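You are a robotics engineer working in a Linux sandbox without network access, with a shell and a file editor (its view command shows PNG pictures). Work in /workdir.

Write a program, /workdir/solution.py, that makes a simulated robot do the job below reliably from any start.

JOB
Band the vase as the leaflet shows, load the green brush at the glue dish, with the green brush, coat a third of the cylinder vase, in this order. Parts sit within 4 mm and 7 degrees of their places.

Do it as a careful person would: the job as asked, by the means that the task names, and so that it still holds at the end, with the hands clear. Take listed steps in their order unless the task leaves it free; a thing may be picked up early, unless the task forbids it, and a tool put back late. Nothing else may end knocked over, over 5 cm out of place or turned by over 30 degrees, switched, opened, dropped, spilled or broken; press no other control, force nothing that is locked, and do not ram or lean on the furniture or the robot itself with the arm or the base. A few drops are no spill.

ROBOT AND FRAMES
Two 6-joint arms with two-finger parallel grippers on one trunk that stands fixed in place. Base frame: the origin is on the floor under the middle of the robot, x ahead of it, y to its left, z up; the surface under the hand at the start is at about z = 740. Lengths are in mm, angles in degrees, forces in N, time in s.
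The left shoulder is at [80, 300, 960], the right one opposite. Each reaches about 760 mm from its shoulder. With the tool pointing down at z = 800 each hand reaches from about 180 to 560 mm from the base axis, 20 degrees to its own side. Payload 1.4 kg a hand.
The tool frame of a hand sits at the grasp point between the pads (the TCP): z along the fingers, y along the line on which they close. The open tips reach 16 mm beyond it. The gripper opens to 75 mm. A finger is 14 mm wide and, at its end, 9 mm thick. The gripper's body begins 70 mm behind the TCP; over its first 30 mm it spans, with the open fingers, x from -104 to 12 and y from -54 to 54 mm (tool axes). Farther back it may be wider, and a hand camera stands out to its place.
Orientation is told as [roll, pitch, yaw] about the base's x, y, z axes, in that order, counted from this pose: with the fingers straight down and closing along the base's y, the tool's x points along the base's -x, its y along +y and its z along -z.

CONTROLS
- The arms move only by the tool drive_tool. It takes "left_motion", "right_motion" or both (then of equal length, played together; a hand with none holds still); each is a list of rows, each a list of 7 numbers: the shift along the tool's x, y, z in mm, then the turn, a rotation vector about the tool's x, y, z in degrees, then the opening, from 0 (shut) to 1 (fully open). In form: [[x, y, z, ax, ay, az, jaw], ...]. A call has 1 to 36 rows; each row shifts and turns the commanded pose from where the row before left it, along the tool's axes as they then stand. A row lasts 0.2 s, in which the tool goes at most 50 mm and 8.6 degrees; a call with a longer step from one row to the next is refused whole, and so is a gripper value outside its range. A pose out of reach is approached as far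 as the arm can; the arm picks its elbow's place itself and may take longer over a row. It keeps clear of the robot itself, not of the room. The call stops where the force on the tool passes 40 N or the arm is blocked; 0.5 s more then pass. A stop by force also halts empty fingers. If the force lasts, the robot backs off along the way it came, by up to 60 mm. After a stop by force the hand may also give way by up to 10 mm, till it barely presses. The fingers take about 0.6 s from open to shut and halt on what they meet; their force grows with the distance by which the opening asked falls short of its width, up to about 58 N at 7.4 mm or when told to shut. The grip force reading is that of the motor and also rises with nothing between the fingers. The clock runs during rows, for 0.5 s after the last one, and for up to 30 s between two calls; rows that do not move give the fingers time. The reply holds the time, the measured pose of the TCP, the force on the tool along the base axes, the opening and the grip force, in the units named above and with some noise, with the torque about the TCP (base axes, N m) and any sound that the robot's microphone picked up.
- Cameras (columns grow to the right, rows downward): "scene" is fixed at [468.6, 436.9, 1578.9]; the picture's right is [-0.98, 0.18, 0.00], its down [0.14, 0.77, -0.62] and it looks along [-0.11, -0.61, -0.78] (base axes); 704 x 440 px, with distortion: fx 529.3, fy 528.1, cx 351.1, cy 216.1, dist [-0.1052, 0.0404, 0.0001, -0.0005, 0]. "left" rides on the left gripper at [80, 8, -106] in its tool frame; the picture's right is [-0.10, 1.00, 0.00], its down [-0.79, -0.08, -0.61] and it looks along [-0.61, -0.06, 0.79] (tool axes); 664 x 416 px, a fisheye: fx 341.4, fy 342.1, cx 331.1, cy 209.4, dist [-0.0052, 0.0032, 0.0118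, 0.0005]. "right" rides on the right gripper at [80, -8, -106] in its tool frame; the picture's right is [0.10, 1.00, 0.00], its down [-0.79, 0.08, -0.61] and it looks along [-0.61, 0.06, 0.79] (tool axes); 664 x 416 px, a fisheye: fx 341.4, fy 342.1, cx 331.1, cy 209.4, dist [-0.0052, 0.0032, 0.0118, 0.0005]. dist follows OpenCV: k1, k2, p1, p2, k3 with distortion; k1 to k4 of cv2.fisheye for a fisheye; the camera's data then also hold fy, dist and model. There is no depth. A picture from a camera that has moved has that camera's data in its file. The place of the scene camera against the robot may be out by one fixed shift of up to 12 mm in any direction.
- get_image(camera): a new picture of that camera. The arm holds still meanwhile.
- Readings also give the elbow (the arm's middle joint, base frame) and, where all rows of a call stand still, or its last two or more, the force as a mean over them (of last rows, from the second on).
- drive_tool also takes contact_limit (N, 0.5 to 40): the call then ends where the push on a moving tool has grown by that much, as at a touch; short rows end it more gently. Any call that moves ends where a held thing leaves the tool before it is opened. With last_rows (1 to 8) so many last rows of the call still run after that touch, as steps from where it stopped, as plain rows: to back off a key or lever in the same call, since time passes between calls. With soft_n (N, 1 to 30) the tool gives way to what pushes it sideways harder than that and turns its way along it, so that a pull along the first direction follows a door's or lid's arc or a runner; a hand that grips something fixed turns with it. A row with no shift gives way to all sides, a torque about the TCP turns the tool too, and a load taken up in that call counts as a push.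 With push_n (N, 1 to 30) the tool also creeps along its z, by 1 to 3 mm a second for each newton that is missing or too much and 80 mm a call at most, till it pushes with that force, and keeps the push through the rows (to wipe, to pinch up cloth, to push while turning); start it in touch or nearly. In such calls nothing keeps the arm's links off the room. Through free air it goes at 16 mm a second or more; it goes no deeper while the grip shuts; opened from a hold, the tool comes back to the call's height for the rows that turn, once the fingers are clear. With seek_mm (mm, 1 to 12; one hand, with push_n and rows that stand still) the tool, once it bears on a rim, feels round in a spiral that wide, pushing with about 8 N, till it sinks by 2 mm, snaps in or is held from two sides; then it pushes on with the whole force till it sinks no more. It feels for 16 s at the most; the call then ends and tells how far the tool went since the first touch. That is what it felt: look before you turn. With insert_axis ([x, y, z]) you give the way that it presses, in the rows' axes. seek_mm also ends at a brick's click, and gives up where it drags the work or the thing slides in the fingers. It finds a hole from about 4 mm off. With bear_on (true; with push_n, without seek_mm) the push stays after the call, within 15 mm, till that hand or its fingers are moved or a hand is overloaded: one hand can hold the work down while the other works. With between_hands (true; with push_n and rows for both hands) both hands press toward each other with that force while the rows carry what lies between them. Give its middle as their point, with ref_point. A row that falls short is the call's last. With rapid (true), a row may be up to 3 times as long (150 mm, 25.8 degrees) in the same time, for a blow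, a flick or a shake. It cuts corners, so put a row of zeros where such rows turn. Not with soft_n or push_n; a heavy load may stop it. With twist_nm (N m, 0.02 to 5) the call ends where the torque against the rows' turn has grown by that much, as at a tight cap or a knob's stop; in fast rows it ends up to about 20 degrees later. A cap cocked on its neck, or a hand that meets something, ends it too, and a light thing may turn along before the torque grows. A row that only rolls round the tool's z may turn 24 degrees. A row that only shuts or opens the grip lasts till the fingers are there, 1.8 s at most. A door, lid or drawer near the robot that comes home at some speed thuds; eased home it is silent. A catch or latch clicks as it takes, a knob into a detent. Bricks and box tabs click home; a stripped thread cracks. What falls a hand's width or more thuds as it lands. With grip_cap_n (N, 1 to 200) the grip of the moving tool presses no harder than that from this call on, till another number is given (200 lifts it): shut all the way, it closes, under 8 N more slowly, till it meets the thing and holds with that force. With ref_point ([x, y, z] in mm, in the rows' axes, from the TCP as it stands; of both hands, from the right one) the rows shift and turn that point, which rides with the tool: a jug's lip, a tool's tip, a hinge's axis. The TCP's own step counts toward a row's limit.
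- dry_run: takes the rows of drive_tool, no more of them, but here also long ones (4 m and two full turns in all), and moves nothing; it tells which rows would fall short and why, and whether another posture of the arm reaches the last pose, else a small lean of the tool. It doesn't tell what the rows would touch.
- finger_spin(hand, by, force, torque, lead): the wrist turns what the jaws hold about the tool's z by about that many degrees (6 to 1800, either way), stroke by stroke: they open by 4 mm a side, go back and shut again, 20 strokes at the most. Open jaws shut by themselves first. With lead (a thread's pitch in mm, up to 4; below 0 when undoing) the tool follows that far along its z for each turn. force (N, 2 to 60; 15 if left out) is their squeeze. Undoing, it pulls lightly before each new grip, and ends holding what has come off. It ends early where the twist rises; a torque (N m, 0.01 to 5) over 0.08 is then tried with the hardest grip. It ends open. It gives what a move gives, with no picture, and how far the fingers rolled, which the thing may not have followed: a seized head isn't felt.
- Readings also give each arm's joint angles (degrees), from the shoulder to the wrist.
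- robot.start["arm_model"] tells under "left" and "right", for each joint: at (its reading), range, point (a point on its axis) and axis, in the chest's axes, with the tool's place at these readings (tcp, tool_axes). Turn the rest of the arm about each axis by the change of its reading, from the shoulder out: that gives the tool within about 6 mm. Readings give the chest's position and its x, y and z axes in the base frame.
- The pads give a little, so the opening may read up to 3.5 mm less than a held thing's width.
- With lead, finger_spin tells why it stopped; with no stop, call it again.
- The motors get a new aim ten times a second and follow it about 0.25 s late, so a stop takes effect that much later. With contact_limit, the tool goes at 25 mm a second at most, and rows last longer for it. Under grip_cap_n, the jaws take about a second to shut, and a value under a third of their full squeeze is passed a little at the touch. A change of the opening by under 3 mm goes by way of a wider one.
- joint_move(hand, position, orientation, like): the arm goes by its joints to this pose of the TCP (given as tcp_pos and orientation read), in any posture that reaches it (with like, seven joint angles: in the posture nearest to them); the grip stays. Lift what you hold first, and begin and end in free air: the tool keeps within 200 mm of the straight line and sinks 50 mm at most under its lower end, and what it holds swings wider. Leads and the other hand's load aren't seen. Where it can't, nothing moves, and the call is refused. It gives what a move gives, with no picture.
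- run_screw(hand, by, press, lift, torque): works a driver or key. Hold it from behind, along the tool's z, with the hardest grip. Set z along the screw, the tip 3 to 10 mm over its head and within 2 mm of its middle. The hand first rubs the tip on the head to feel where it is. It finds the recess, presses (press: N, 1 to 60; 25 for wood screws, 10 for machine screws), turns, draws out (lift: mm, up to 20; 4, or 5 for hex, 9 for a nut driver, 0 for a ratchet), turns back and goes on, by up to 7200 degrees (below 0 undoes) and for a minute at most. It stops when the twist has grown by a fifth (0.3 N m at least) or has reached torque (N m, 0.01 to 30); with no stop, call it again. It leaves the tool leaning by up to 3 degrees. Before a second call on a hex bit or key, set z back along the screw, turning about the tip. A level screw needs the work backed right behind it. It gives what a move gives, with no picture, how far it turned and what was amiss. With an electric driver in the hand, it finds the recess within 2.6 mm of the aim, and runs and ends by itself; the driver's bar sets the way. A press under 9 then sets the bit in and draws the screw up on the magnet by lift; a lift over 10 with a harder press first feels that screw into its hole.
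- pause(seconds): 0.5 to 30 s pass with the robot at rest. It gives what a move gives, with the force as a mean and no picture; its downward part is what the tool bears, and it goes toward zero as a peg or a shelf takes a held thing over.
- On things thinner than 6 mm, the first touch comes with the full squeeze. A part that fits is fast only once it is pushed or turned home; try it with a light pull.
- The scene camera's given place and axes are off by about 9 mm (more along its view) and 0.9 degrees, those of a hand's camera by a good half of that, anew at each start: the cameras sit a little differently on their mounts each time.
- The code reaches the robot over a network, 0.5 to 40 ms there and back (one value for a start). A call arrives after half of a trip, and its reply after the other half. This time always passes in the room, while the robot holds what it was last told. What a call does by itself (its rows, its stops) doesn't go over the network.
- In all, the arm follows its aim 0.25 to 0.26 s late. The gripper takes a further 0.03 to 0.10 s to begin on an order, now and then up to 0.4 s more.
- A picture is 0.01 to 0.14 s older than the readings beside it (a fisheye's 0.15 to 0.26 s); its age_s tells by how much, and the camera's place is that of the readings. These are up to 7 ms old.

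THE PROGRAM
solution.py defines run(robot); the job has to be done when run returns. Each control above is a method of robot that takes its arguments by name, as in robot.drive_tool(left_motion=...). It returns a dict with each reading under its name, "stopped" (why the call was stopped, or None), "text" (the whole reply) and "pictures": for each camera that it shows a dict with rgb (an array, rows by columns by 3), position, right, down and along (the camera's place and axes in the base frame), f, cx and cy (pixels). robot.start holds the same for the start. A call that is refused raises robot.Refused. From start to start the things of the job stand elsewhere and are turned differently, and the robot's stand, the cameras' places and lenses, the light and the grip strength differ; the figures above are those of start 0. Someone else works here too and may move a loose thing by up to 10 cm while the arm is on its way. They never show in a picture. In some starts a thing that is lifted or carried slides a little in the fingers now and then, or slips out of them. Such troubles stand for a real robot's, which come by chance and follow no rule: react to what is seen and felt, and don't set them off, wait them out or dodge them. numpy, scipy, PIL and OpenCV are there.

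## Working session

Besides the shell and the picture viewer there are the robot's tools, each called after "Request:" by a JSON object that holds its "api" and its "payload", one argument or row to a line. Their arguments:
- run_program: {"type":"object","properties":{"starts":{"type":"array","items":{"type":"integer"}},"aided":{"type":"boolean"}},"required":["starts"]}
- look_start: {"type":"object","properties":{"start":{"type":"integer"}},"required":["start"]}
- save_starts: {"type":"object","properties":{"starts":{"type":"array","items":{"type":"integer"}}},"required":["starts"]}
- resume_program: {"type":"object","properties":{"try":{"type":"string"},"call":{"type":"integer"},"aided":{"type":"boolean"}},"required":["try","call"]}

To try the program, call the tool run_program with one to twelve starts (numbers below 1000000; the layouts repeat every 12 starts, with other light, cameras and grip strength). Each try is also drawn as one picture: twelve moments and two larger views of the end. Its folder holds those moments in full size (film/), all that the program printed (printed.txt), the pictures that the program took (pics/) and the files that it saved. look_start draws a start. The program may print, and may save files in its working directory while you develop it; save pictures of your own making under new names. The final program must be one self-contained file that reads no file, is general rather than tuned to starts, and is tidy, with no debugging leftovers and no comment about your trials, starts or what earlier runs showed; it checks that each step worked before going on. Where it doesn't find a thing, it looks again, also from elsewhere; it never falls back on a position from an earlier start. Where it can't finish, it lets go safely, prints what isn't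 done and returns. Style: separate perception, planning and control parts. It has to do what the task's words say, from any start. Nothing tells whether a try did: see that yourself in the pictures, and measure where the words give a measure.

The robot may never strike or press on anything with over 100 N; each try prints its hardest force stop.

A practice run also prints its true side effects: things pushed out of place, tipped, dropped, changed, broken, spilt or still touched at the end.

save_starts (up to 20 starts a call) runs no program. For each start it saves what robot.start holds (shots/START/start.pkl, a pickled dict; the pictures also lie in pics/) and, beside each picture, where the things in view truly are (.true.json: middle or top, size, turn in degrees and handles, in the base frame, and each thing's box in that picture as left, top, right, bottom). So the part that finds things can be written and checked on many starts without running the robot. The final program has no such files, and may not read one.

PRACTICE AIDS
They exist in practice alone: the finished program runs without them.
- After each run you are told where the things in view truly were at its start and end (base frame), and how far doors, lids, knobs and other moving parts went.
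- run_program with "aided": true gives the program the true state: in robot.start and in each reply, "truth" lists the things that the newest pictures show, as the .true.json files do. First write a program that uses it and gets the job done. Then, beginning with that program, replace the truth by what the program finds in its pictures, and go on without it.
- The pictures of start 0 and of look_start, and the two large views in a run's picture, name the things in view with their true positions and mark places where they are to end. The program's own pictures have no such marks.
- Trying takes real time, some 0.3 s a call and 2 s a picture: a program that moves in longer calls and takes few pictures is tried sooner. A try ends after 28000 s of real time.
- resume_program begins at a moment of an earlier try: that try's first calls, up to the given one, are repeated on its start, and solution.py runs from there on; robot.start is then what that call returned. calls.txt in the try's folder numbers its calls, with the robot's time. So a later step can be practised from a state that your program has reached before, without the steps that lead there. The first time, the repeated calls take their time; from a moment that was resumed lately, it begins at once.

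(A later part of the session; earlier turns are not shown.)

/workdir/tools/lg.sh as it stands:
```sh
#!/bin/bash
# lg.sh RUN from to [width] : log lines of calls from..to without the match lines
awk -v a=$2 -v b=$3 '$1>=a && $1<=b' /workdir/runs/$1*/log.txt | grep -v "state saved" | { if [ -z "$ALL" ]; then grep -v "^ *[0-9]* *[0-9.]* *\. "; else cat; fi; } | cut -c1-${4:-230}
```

View /workdir/viz/a.png

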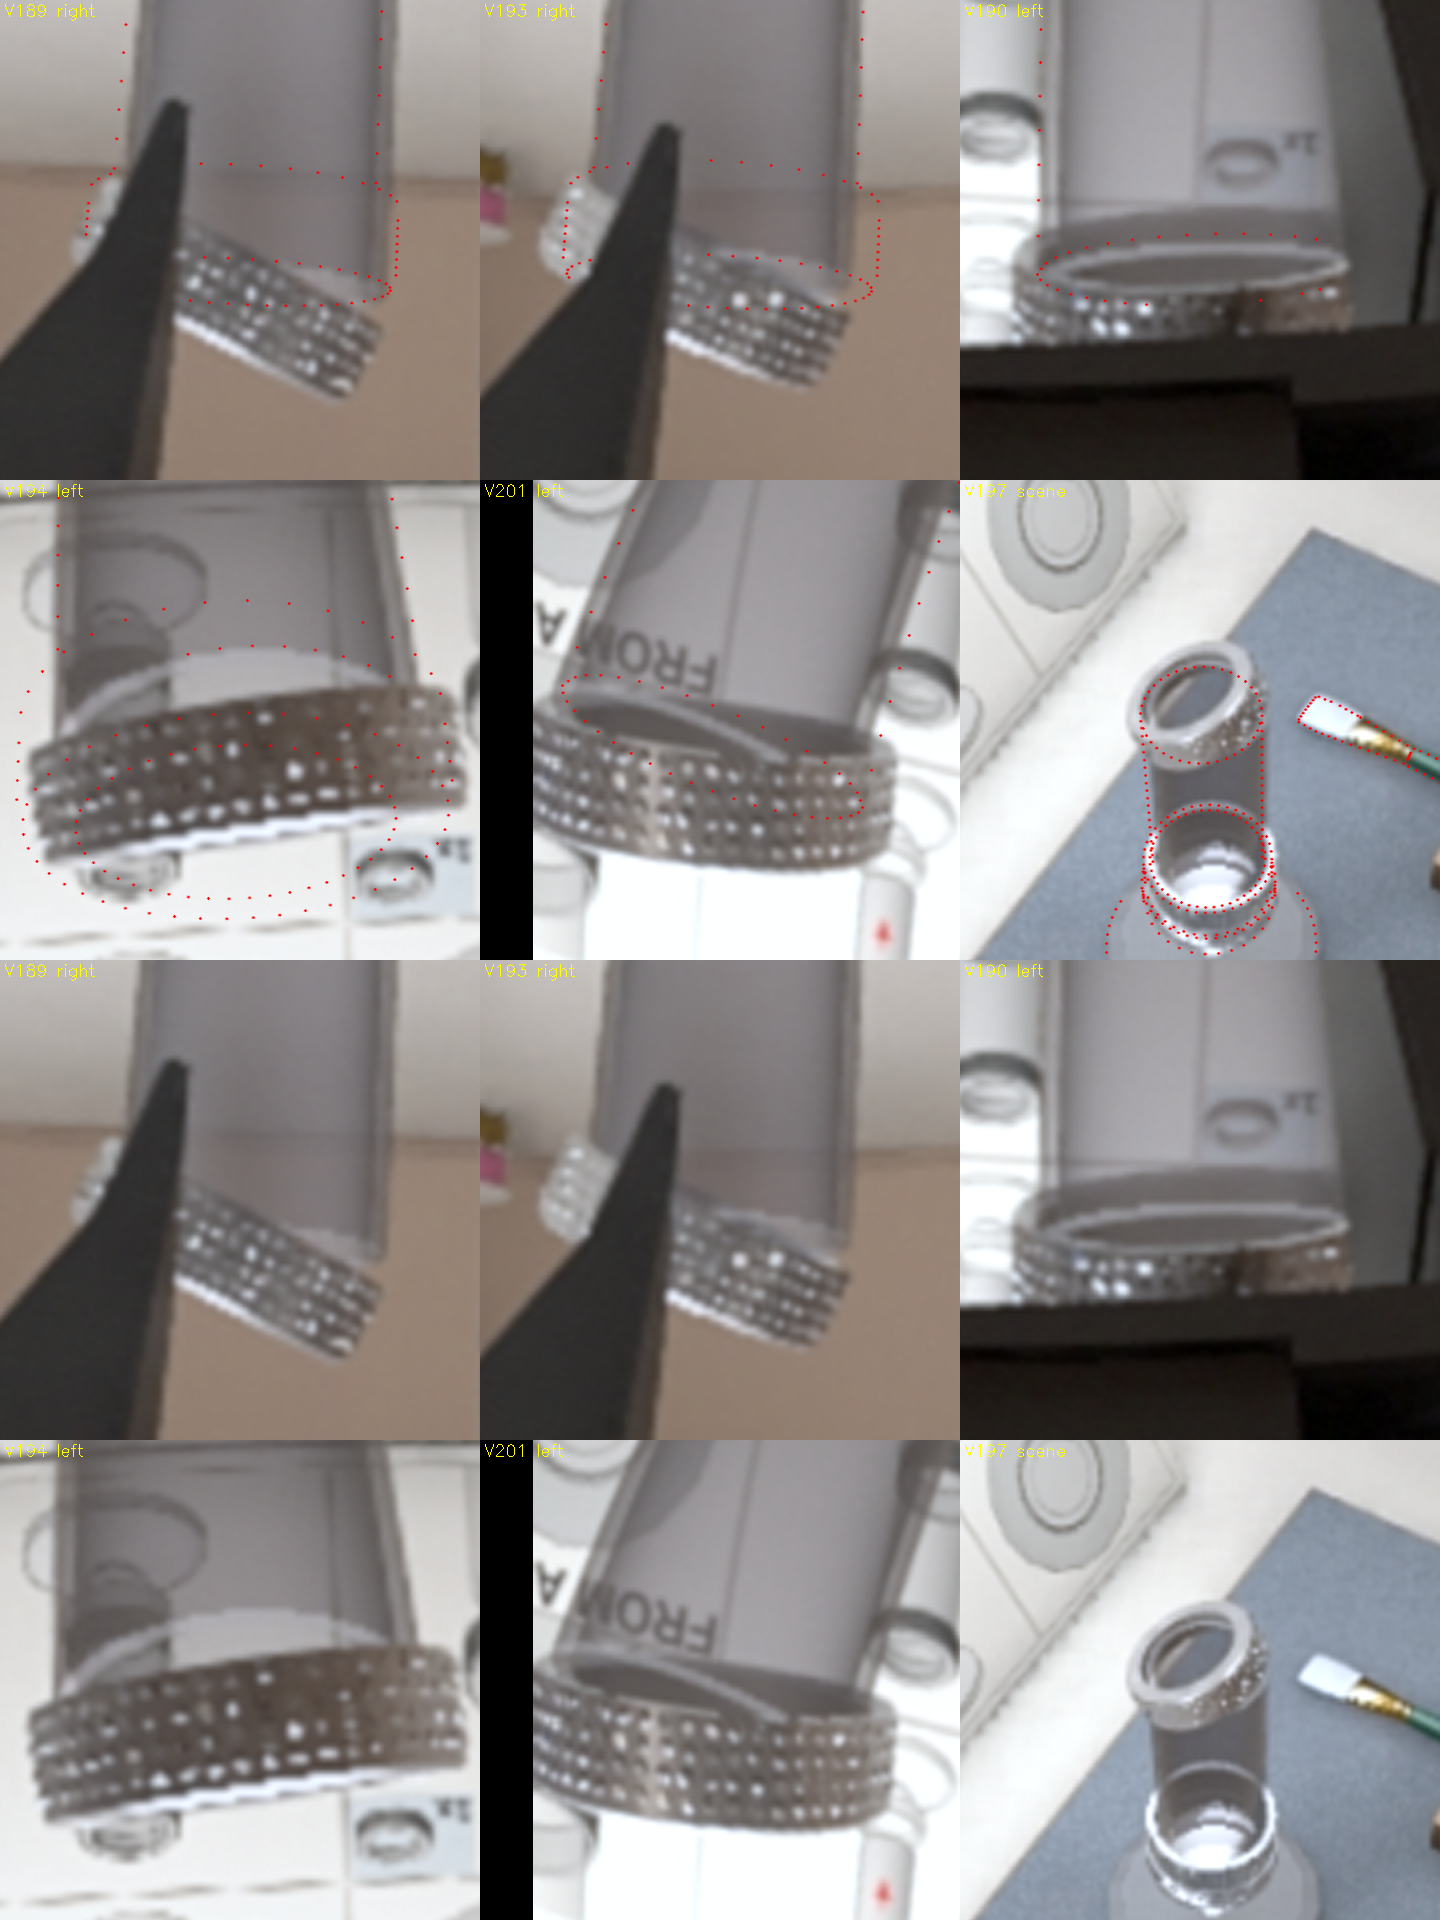

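```bash
cd /workdir; tools/lg.sh 041_start119 280 470 190 | grep -v "slide left\|RAW" | head -n 220
```

```text
 280  586.0  PRESS 228.00 25 30 42.00 sunk -1.51 z 44.66 az 232.80
 281  588.5 > brush_stripe
 282  591.4  go left <299.5,19.7,1026.3 t42.3 y143> = None err [ 0.12  0.64  1.85  0.03 -0.21  0.25] q [-62.   8.  90.  59.  53. -26.]
 283  591.4  look left V90
 283  591.4  confirm (V90) vase True = True <500.9,16.2,798.7 t0.8 y-0>
 283  591.4  in_hand (V90) brush <299.6,20.3,1028.1 t42.5 y143> <-16.0,0.2,60.3 t85.5 y-178> (1.50 1.00 0.00 1.50 3.00 2.00) False = <-15.9,0.1,60.3 t85.9 y-178>
 285  596.0  PRESS 240.00 25 30 120.00 sunk 2.66 z 116.56 az 229.66
 286  599.2  PRESS 240.00 25 30 42.00 sunk 1.00 z 43.11 az 235.34
 287  601.8 > brush_stripe
 288  605.0  go left <298.8,-22.9,1028.9 t43.7 y148> = None err [-1.22  0.05 -1.5   0.16  0.39  0.  ] q [-66.  28.  64.  80.  47. -41.]
 289  605.0  look left V91
 289  605.0  confirm (V91) vase True = True <503.0,15.8,794.2 t1.1 y-0>
 289  605.0  in_hand (V91) brush <297.6,-22.8,1027.4 t43.4 y148> <-15.9,0.1,60.3 t85.9 y-178> (1.50 1.00 0.00 1.50 3.00 2.00) False = <-16.0,0.2,60.2 t85.5 y-178>
 289  605.0 > take_brush
 289  605.0  > pass_to_helper (<398.6,44.4,771.0 t0.0 y-136> <398.6,44.4,771.0 t0.0 y44> <370.5,-94.5,753.4 t0.0 y150> <370.5,-94.5,753.4 t0.0 y-30> <394.9,-119.6,753.4 t0.0 y0> <394.9,-119.
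 289  605.0   cross_grasps = (Grasp(right tilt18 [-9.51  0.    7.09] off60 open34) Grasp(right tilt42 [1.49 0.   2.66] off60 open34) Grasp(right tilt5 [-9.96  0.    4.87] off60 open34))
 289  605.0   > hand_over left (Grasp(right tilt18 [-9.51  0.    7.09] off60 open34) Grasp(right tilt42 [1.49 0.   2.66] off60 open34) Grasp(right tilt5 [-9.96  0.    4.87] off60 open34))
 289  605.0    plan_handover = (<395.8,-58.0,929.0 t41.1 y-77> Grasp(right tilt18 [-9.51  0.    7.09] off60 open34)) cpu4.4
 290  614.6    go left <387.6,-6.7,963.3 t48.3 y153> = None err [ 1.41  1.57 -3.2   0.19 -0.09  0.32] q [-27.  30.  81.  47. 134.  -2.]
 291  614.6    look left V92
 291  614.6    in_hand (V92) brush <389.0,-5.1,960.1 t48.1 y153> <-16.0,0.2,60.2 t85.5 y-178> (1.50 1.00 0.00 1.50 3.00 2.00) False = <-16.0,0.4,60.2 t86.4 y-178>
 291  614.6    > close_on brush Grasp(right tilt18 [-9.51  0.    7.09] off60 open34) function
 292  615.7     grip Arm 34.00 = None 33.60
 293  620.2     go right <379.7,-113.7,956.4 t55.9 y-64> = None err [-1.04 -1.01 -2.5  -0.09  0.31 -0.03] q [ 19.  -8. 133.  10.  49. -62.]
 294  620.2     look right V93
 294  620.2     offered V93 <389.0,-5.0,960.0 t48.1 y153> (4.00 4.00 4.00 1.50 3.00 1.50) = <400.4,-58.1,927.0 t43.6 y-76>
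 295  622.8     slide right <391.1,-95.3,942.1 t56.9 y-63> 60 = None err [-3.04  0.67  0.88  0.21 -0.03  0.26] q [ 22.  -4. 133.   2.  50. -58.]
 296  622.8     look right V94
 296  622.8     offered V94 <389.0,-5.0,959.9 t48.1 y153> (4.00 4.00 4.00 1.50 3.00 1.50) = <399.7,-58.0,927.2 t43.6 y-76>
 297  625.1     slide right <400.5,-69.4,924.2 t56.9 y-63> 40 True = None err [-0.09  1.5  -0.22  0.18  0.01 -0.08] q [ 26.   3. 132.  -5.  52. -55.]
 298  626.2     grip Arm 0 = None 9.60
 299  627.4    grip Arm 40.00 = None 40.40
 299  627.4    > withdraw left 85.00
 301  633.4    go left <275.0,320.0,985.0 t0.0 y180> = None err [-3.51  0.29 -0.77 -0.28  0.61 -0.34] q [  5.  -2. 106.  78.  89.   4.]
 302  633.4    look right V95
 302  633.4    in_hand (V95) brush <400.3,-67.7,924.0 t57.1 y-63> <-8.6,0.0,5.8 t18.2 y0> (2.50 1.00 2.50 1.50 4.00 1.50) True = <-9.3,-0.4,5.7 t17.2 y0>
 302  633.4   hand_over = True
 302  633.4  > hand_over right (Grasp(left tilt90 [-13.77   0.    61.06] off70 open40) Grasp(left tilt90 [-13.77   0.    61.06] off70 open40))
 302  633.4   plan_handover = (<391.1,-22.2,838.5 t15.5 y-85> Grasp(left tilt90 [-13.77   0.    61.06] off70 open40)) cpu2.8
 303  639.5   go right <391.2,-33.1,838.9 t30.2 y-82> = None err [-2.02 -0.81 -0.98  0.22  0.15  0.22] q [ 36.  26. 108.  22.  67. -52.]
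 304  639.5   look right V96
 304  639.5   in_hand (V96) brush <389.2,-33.9,837.9 t30.4 y-82> <-9.3,0.0,5.7 t17.2 y0> (2.50 1.00 2.50 1.50 4.00 1.50) True = <-9.0,-0.0,6.0 t17.7 y-0>
 304  639.5   > close_on brush Grasp(left tilt90 [-13.77   0.    61.06] off70 open40) function
 305  640.6    grip Arm 40.00 = None 40.40
 306  644.4    go left <386.2,105.4,865.9 t76.5 y173> = None err [ 7.34  1.   -2.05  0.41 -0.88  0.27] q [ -5.  44. 102.  32. 166.   4.]
 307  644.4    look left V97
 307  644.4    offered V97 <389.5,-33.5,838.2 t30.4 y-82> (0.50 3.00 4.00 1.20 4.00 1.20) = <391.9,-22.6,837.0 t14.9 y-88>
 309  646.9    look left V98
 309  646.9    offered V98 <389.7,-33.1,838.1 t30.4 y-82> (0.50 3.00 4.00 1.20 4.00 1.20) = <389.1,-22.9,836.9 t14.4 y-87>
 311  650.8    grip Arm 0 = None 6.90
 312  651.9   grip Arm 34.00 = None 33.60
 312  651.9   > withdraw right 75.00
 314  658.9   go right <275.0,-320.0,985.0 t0.0 y180> = None err [ 2.75 -0.8   3.09 -0.06 -0.59 -0.03] q [ -4.  -2. 105.  75.  89.  -2.]
 315  658.9   look left V99
 315  658.9   in_hand (V99) brush <381.8,38.7,847.1 t77.9 y171> <-14.2,0.0,61.1 t90.0 y180> (1.50 1.00 0.00 1.50 3.00 2.00) False = <-14.4,-0.5,60.9 t89.6 y-178>
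 315  658.9  hand_over = True
 315  658.9 > examine
 316  663.2  go left <349.5,0.1,929.5 t53.1 y132> = None err [ 0.16  0.23 -0.35  0.37  0.13  0.11] q [-45.   2. 129.  -3.  91.   1.]
 317  663.2  look left V100
 317  663.2  in_hand (V100) brush <349.6,0.4,929.2 t52.8 y132> <-14.4,-0.5,60.9 t89.6 y-178> (1.50 1.00 0.00 1.50 3.00 2.00) False = <-12.4,-0.2,61.4 t90.0 y-179>
 319  666.6  look right V101
 319  666.6  in_hand (V101) brush <349.3,0.2,929.2 t52.7 y132> <-12.4,-0.2,61.4 t90.0 y-179> (3.00 0.30 5.00 0.30 4.00 1.00) = <-12.6,0.8,60.3 t86.6 y177>
 319  666.6  bristle_tint = -0.06
 320  670.9  go right <275.0,-320.0,985.0 t0.0 y180> = None err [ 0.36  0.34 -0.73 -0.05  0.01  0.07] q [ -4.  -2. 106.  75.  89.  -2.]
 321  670.9  look left V102
 321  670.9  in_hand (V102) brush <349.0,0.2,929.2 t52.7 y132> <-12.6,0.8,60.3 t86.6 y177> (1.50 1.00 0.00 1.50 3.00 2.00) False = <-12.1,-0.2,60.2 t87.4 y-177>
 321  670.9 examine = -0.06
 321  670.9 reckon Coat -0.06 = None {share:0.23 sweeps:1 harder:2.50 to_do:(156.00 168.00 180.00 192.00 204.00 216.00 228.00 240.00) unreckoned:() strokes_left:0 dipped:False dry:-0.89 full
 321  670.9 > dip
 321  670.9  plan_dip = <11.2,-21.9,10.9 t27.0 y-63>
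 322  675.5  go left <537.7,218.9,872.0 t51.8 y-178> = None err [-0.4   0.36 -2.44  0.56  0.24 -0.02] q [ -3.  25. 115.  -8. 106.  -5.]
 323  675.5  look left V103
 323  675.5  confirm (V103) glue dish False = True <651.9,172.1,740.5 t0.2 y40>
 323  675.5  in_hand (V103) brush <537.4,219.3,869.4 t51.3 y-178> <-12.1,-0.2,60.2 t87.4 y-177> (1.50 1.00 0.00 1.50 3.00 2.00) False = <-12.3,0.0,60.1 t87.9 y-177>
 329  684.0  look left V104
 329  684.0  confirm (V104) glue dish = True <652.7,171.0,738.9 t0.6 y40>
 329  684.0 > check_load
 329  684.0  > examine
 330  688.4   go left <350.6,-2.0,931.6 t52.6 y153> = None err [ 1.36 -2.15  3.95 -0.5  -0.73 -0.07] q [-42.   3. 128.  -2.  96. -11.]
 331  688.4   look left V105
 331  688.4   in_hand (V105) brush <351.9,-4.2,935.5 t53.4 y153> <-12.3,0.0,60.1 t87.9 y-177> (1.50 1.00 0.00 1.50 3.00 2.00) False = <-11.3,0.0,60.2 t88.2 y-177>
 333  691.9   look right V106
 333  691.9   in_hand (V106) brush <351.9,-4.3,935.4 t53.4 y153> <-11.3,0.0,60.2 t88.2 y-177> (3.00 0.30 5.00 0.30 4.00 1.00) = <-13.4,0.2,60.3 t88.0 y-178>
 333  691.9   bristle_tint = -0.03
 334  696.1   go right <275.0,-320.0,985.0 t0.0 y180> = None err [ 1.17 -0.91 -1.06 -0.14 -0.   -0.03] q [ -4.  -2. 106.  75.  89.  -2.]
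 335  696.1   look left V107
 335  696.1   in_hand (V107) brush <351.9,-4.3,935.4 t53.4 y153> <-13.4,0.2,60.3 t88.0 y-178> (1.50 1.00 0.00 1.50 3.00 2.00) False = <-11.7,-0.1,60.5 t88.4 y-177>
 335  696.1  examine = -0.03
 335  696.1  refill Coat -0.03 = True {share:0.23 sweeps:1 harder:2.50 to_do:(156.00 168.00 180.00 192.00 204.00 216.00 228.00 240.00) unreckoned:() strokes_left:10 dipped:False dry:-0.89 fu
 335  696.1 > brush_stripe
 336  700.5  go left <430.9,250.4,943.9 t70.9 y95> = None err [-0.57  0.74  2.   -0.08 -0.1   0.24] q [ 16.  24. 101.  65. 160. 100.]
 337  700.5  look left V108
 337  700.5  confirm (V108) vase True = True <499.7,13.6,794.1 t0.4 y-0>
 337  700.5  in_hand (V108) brush <430.4,251.2,945.9 t71.0 y95> <-11.7,-0.1,60.5 t88.4 y-177> (1.50 1.00 0.00 1.50 3.00 2.00) False = <-10.6,0.5,60.5 t88.1 y-178>
 338  703.6  PRESS 156.00 50 8 120.00 sunk 3.80 z 124.01 az 140.77
 339  706.8  PRESS 156.00 50 8 42.00 sunk -0.07 z 44.01 az 154.09
 340  709.3 > brush_stripe
 341  711.6  go left <411.9,234.0,944.8 t71.1 y131> = None err [-1.3   1.3  -0.2  -0.21 -0.14 -0.04] q [ 14.  21. 105.  61. 161.  84.]
 342  711.6  look left V109
 342  711.6  confirm (V109) vase True = True <501.2,12.9,794.9 t0.6 y-0>
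 342  711.6  in_hand (V109) brush <410.6,235.3,944.6 t71.3 y131> <-10.6,0.5,60.5 t88.1 y-178> (1.50 1.00 0.00 1.50 3.00 2.00) False = <-11.1,0.2,60.4 t88.4 y-177>
 343  714.8  PRESS 168.00 36 8 120.00 sunk 4.91 z 124.40 az 164.67
 344  718.0  PRESS 168.00 36 8 42.00 sunk 0.61 z 47.77 az 173.13
 345  720.6 > brush_stripe
 346  723.3  go left <394.5,217.5,945.6 t70.5 y117> = None err [ 1.11 -0.97  1.9  -0.56  0.03 -0.1 ] q [ 11.   7. 123.  32. 159.  65.]
 347  723.3  look left V110
 347  723.3  confirm (V110) vase True = True <502.7,13.8,795.2 t0.9 y-0>
 347  723.3  in_hand (V110) brush <395.6,216.5,947.5 t71.1 y118> <-11.1,0.2,60.4 t88.4 y-177> (1.50 1.00 0.00 1.50 3.00 2.00) False = <-11.1,0.3,60.4 t88.7 y-177>
 348  726.6  PRESS 180.00 25 8 120.00 sunk 4.00 z 120.01 az 180.51
 349  729.8  PRESS 180.00 25 8 42.00 sunk -0.62 z 44.82 az 186.24
 350  732.3 > brush_stripe
 351  735.4  go left <359.4,183.7,981.9 t60.5 y130> = None err [-0.24 -0.47  2.02 -0.06 -0.27 -0.05] q [ -1. -15. 132.  22. 138.  34.]
 352  735.4  look left V111
 352  735.4  confirm (V111) vase True = True <503.2,14.9,796.5 t0.7 y-0>
 352  735.4  in_hand (V111) brush <359.2,183.2,984.0 t60.7 y129> <-11.1,0.3,60.4 t88.7 y-177> (1.50 1.00 0.00 1.50 3.00 2.00) False = <-11.0,0.1,60.5 t88.5 y-177>
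 353  738.7  PRESS 192.00 25 18 120.00 sunk 0.17 z 118.48 az 189.54
 354  741.9  PRESS 192.00 25 18 42.00 sunk -1.59 z 41.23 az 193.01
 355  744.5 > brush_stripe
 356  747.0  go left <340.3,138.2,1023.5 t49.0 y122> = None err [-0.6   0.16  2.2  -0.56 -0.37 -0.05] q [-24. -21. 123.  32. 106.  21.]
 357  747.0  look left V112
 357  747.0  confirm (V112) vase True = True <505.9,13.1,796.5 t0.3 y-0>
 357  747.0  in_hand (V112) brush <339.7,138.4,1025.7 t49.6 y122> <-11.0,0.1,60.5 t88.5 y-177> (1.50 1.00 0.00 1.50 3.00 2.00) False = <-11.0,0.0,60.5 t88.3 y-177>
 358  750.5  PRESS 204.00 25 30 120.00 sunk -2.66 z 115.36 az 194.58
 359  753.7  PRESS 204.00 25 30 42.00 sunk -2.49 z 40.07 az 192.53
 360  756.3 > brush_stripe
 361  758.6  go left <320.3,100.7,1023.5 t48.9 y148> = None err [-1.11  0.96 -2.04  0.28 -0.13 -0.02] q [-37. -21. 124.  30.  89.  -4.]
 362  758.6  look left V113
 362  758.6  confirm (V113) vase True = True <504.6,15.5,797.4 t0.3 y-0>
 362  758.6  in_hand (V113) brush <319.2,101.6,1021.4 t48.8 y147> <-11.0,0.0,60.5 t88.3 y-177> (1.50 1.00 0.00 1.50 3.00 2.00) False = <-11.1,-0.0,60.5 t88.3 y-177>
 363  761.9  PRESS 216.00 25 30 120.00 sunk -1.60 z 117.43 az 205.29
 364  765.0  PRESS 216.00 25 30 42.00 sunk -1.14 z 41.03 az 206.95
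 365  767.6 > brush_stripe
 366  770.1  go left <304.9,62.9,1024.1 t49.1 y147> = None err [ 0.35 -0.49  2.62 -0.48 -0.17 -0.01] q [-52. -15. 118.  33.  67. -16.]
 367  770.1  look left V114
 367  770.1  confirm (V114) vase True = True <504.4,14.7,797.4 t0.6 y-0>
 367  770.1  in_hand (V114) brush <305.2,62.4,1026.8 t49.4 y148> <-11.1,-0.0,60.5 t88.3 y-177> (1.50 1.00 0.00 1.50 3.00 2.00) False = <-11.1,0.0,60.5 t88.2 y-177>
 368  773.4  PRESS 228.00 25 30 120.00 sunk -1.37 z 117.81 az 216.72
 369  776.5  PRESS 228.00 25 30 42.00 sunk -0.76 z 40.28 az 215.58
 370  779.1 > brush_stripe
 371  782.6  go left <325.7,14.2,1060.1 t37.0 y167> = None err [-1.74  1.25 -0.3   0.08 -0.16  0.28] q [-53.   9.  81.  63.  65. -35.]
 372  782.6  look left V115
 372  782.6  confirm (V115) vase True = True <503.1,13.9,795.9 t0.9 y-0>
 372  782.6  in_hand (V115) brush <324.0,15.4,1059.8 t37.1 y167> <-11.1,0.0,60.5 t88.2 y-177> (1.50 1.00 0.00 1.50 3.00 2.00) False = <-11.6,-0.1,60.4 t88.2 y-177>
 373  785.9  PRESS 240.00 25 42 120.00 sunk 0.26 z 113.11 az 227.97
 374  788.8  PRESS 240.00 25 42 42.00 sunk 1.16 z 42.13 az 229.77
 375  791.4 > brush_stripe
 376  794.3  go left <314.8,-64.5,1022.5 t48.8 y-163> = None err [-2.25 -2.97 -1.8   0.09  0.54 -0.41] q [-67.  30.  63.  76.  43. -77.]
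 377  794.3  look left V116
 377  794.3  confirm (V116) vase True = True <504.1,15.7,796.1 t0.7 y-0>
 377  794.3  in_hand (V116) brush <312.5,-67.5,1020.7 t48.2 y-164> <-11.6,-0.1,60.4 t88.2 y-177> (1.50 1.00 0.00 1.50 3.00 2.00) False = <-12.5,-0.0,60.3 t88.4 y-177>
 379  799.3  PRESS 264.00 25 30 120.00 sunk 2.51 z 114.72 az 246.53
 380  802.5  PRESS 264.00 25 30 42.00 sunk 0.95 z 44.89 az 257.04
 381  805.0 > examine
 382  808.4  go left <350.5,-1.9,931.7 t52.2 y149> = None err [-2.74 -1.12 -4.42  0.59  0.78 -0.  ] q [-43.   3. 127.  -1.  95.  -9.]
 383  808.4  look left V117
 383  808.4  in_hand (V117) brush <347.7,-3.0,927.3 t51.3 y149> <-12.5,-0.0,60.3 t88.4 y-177> (1.50 1.00 0.00 1.50 3.00 2.00) False = <-10.9,0.0,60.6 t88.6 y-177>
 385  811.9  look right V118
 385  811.9  in_hand (V118) brush <347.8,-2.8,927.3 t51.3 y149> <-10.9,0.0,60.6 t88.6 y-177> (3.00 0.30 5.00 0.30 4.00 1.00) = <-12.9,0.3,60.1 t88.3 y-179>
 385  811.9  bristle_tint = -0.04
 386  816.3  go right <275.0,-320.0,985.0 t0.0 y180> = None err [ 0.39  0.52  1.22 -0.16 -0.12  0.07] q [ -4.  -2. 106.  75.  89.  -1.]
 387  816.3  look left V119
 387  816.3  in_hand (V119) brush <347.8,-2.7,927.3 t51.3 y149> <-12.9,0.3,60.1 t88.3 y-179> (1.50 1.00 0.00 1.50 3.00 2.00) False = <-11.1,-0.0,60.2 t88.7 y-177>
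 387  816.3 examine = -0.04
 387  816.3 reckon Coat -0.04 = None {share:0.25 sweeps:1 harder:5.00 to_do:(156.00 168.00 180.00 192.00 204.00 216.00 228.00 240.00) unreckoned:() strokes_left:0 dipped:False dry:-0.89 full
 387  816.3 > dip
 387  816.3  plan_dip = <11.4,-21.7,10.9 t27.0 y-62>
 388  821.4  go left <538.5,217.7,872.3 t51.7 y173> = None err [ 0.66  1.7  -0.21 -0.2  -0.09  0.06] q [ -4.  24. 115.  -8. 105.   1.]
 389  821.4  look left V120
 389  821.4  confirm (V120) glue dish False = True <653.7,170.7,739.1 t0.4 y40>
 389  821.4  in_hand (V120) brush <539.4,219.5,872.0 t51.9 y173> <-11.1,-0.0,60.2 t88.7 y-177> (1.50 1.00 0.00 1.50 3.00 2.00) False = <-11.8,0.2,60.1 t88.9 y-177>
 395  829.9  look left V121
 395  829.9  confirm (V121) glue dish = True <654.0,171.8,738.9 t0.6 y40>
 395  829.9 > check_load
 395  829.9  > examine
 396  834.4   go left <350.7,-2.3,931.9 t52.4 y145> = None err [ 3.09 -3.19  3.33 -0.33 -0.71  0.09] q [-44.   3. 127.  -2.  93.  -6.]
 397  834.4   look left V122
 397  834.4   in_hand (V122) brush <353.8,-5.5,935.2 t53.2 y145> <-11.8,0.2,60.1 t88.9 y-177> (1.50 1.00 0.00 1.50 3.00 2.00) False = <-10.9,0.1,60.2 t88.8 y-177>
 399  837.9   look right V123
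 399  837.9   in_hand (V123) brush <353.7,-5.4,935.1 t53.2 y145> <-10.9,0.1,60.2 t88.8 y-177> (3.00 0.30 5.00 0.30 4.00 1.00) = <-12.7,0.3,60.8 t88.6 y-179>
 399  837.9   bristle_tint = -0.02
 400  842.2   go right <275.0,-320.0,985.0 t0.0 y180> = None err [-2.35 -0.25 -1.11 -0.03  0.15 -0.03] q [ -4.  -2. 107.  75.  89.  -2.]
 401  842.2   look left V124
 401  842.2   in_hand (V124) brush <353.6,-5.4,935.0 t53.2 y145> <-12.7,0.3,60.8 t88.6 y-179> (1.50 1.00 0.00 1.50 3.00 2.00) False = <-11.7,-0.1,60.9 t88.7 y-177>
 401  842.2  examine = -0.02
 401  842.2  refill Coat -0.02 = True {share:0.25 sweeps:1 harder:5.00 to_do:(156.00 168.00 180.00 192.00 204.00 216.00 228.00 240.00) unreckoned:() strokes_left:10 dipped:False dry:-0.89 fu
 401  842.2 > brush_stripe
 402  846.5  go left <431.2,250.5,946.0 t70.9 y90> = None err [-2.72  1.66 -0.78  0.23 -0.27  0.05] q [ 16.  23. 102.  64. 160. 102.]
 403  846.5  look left V125
 403  846.5  confirm (V125) vase True = True <500.6,12.9,793.9 t0.8 y-0>
 403  846.5  in_hand (V125) brush <428.4,252.2,945.2 t70.8 y89> <-11.7,-0.1,60.9 t88.7 y-177> (1.50 1.00 0.00 1.50 3.00 2.00) False = <-13.2,-0.2,60.6 t88.9 y-177>
 404  850.2  PRESS 156.00 50 8 120.00 sunk 6.26 z 124.90 az 133.76
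 405  853.5  PRESS 156.00 50 8 42.00 sunk 0.24 z 47.20 az 157.92
 406  856.1 > brush_stripe
 407  858.8  go left <439.8,235.6,943.6 t69.8 y119> = None err [ 1.9   1.61  0.81 -0.26 -0.42  0.2 ] q [ 12.  34.  86.  81. 158. 101.]
 408  858.8  look left V126
 408  858.8  confirm (V126) vase True = True <499.3,13.8,795.6 t0.9 y-0>
 408  858.8  in_hand (V126) brush <441.7,237.2,944.4 t70.1 y119> <-13.2,-0.2,60.6 t88.9 y-177> (1.50 1.00 0.00 1.50 3.00 2.00) False = <-10.4,0.5,60.9 t88.7 y-178>
 409  862.4  PRESS 168.00 25 8 120.00 sunk 7.72 z 119.34 az 156.51
 410  865.5  PRESS 168.00 25 8 42.00 sunk 3.35 z 43.53 az 170.01
 411  868.0 > brush_stripe
 412  870.9  go left <393.9,218.7,946.5 t71.1 y110> = None err [ 0.5   1.04 -1.45  0.14  0.13  0.09] q [ 11.   6. 124.  32. 159.  68.]
 413  870.9  look left V127
 413  870.9  confirm (V127) vase True = True <506.0,14.2,794.9 t0.9 y-0>
 413  870.9  in_hand (V127) brush <394.4,219.8,945.1 t70.9 y111> <-10.4,0.5,60.9 t88.7 y-178> (1.50 1.00 0.00 1.50 3.00 2.00) False = <-11.6,0.2,60.9 t89.1 y-177>
 414  874.5  PRESS 180.00 25 8 120.00 sunk 4.22 z 121.53 az 179.18
 415  877.6  PRESS 180.00 25 8 42.00 sunk -2.65 z 45.91 az 189.88
 416  880.2 > brush_stripe
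 417  883.1  go left <362.4,184.7,981.3 t60.7 y125> = None err [-2.43 -0.44 -2.97 -0.26  0.58 -0.13] q [ -1. -15. 134.  21. 138.  35.]
 418  883.1  look left V128
 418  883.1  confirm (V128) vase True = True <503.5,15.3,797.7 t0.5 y-0>
 418  883.1  in_hand (V128) brush <360.0,184.2,978.3 t60.6 y126> <-11.6,0.2,60.9 t89.1 y-177> (1.50 1.00 0.00 1.50 3.00 2.00) False = <-11.4,0.0,60.9 t88.9 y-177>
 419  886.2  PRESS 192.00 25 18 120.00 sunk 4.51 z 126.19 az 197.59
 420  889.6  PRESS 192.00 25 18 42.00 sunk 0.06 z 46.98 az 198.52
 421  892.1 > brush_stripe
 422  894.6  go left <339.9,139.4,1024.7 t49.0 y119> = None err [ 1.43 -3.09  5.29 -0.58 -0.91  0.01] q [-25. -21. 123.  32. 104.  23.]
 423  894.6  look left V129
 423  894.6  confirm (V129) vase True = True <506.9,11.9,795.8 t0.3 y-0>
 423  894.6  in_hand (V129) brush <341.3,136.3,1030.0 t50.0 y118> <-11.4,0.0,60.9 t88.9 y-177> (1.50 1.00 0.00 1.50 3.00 2.00) False = <-11.2,-0.0,60.9 t88.7 y-177>
 424  898.1  PRESS 204.00 25 30 120.00 sunk 0.49 z 122.51 az 201.92
 425  901.3  PRESS 204.00 25 30 42.00 sunk -1.12 z 42.28 az 196.13
```

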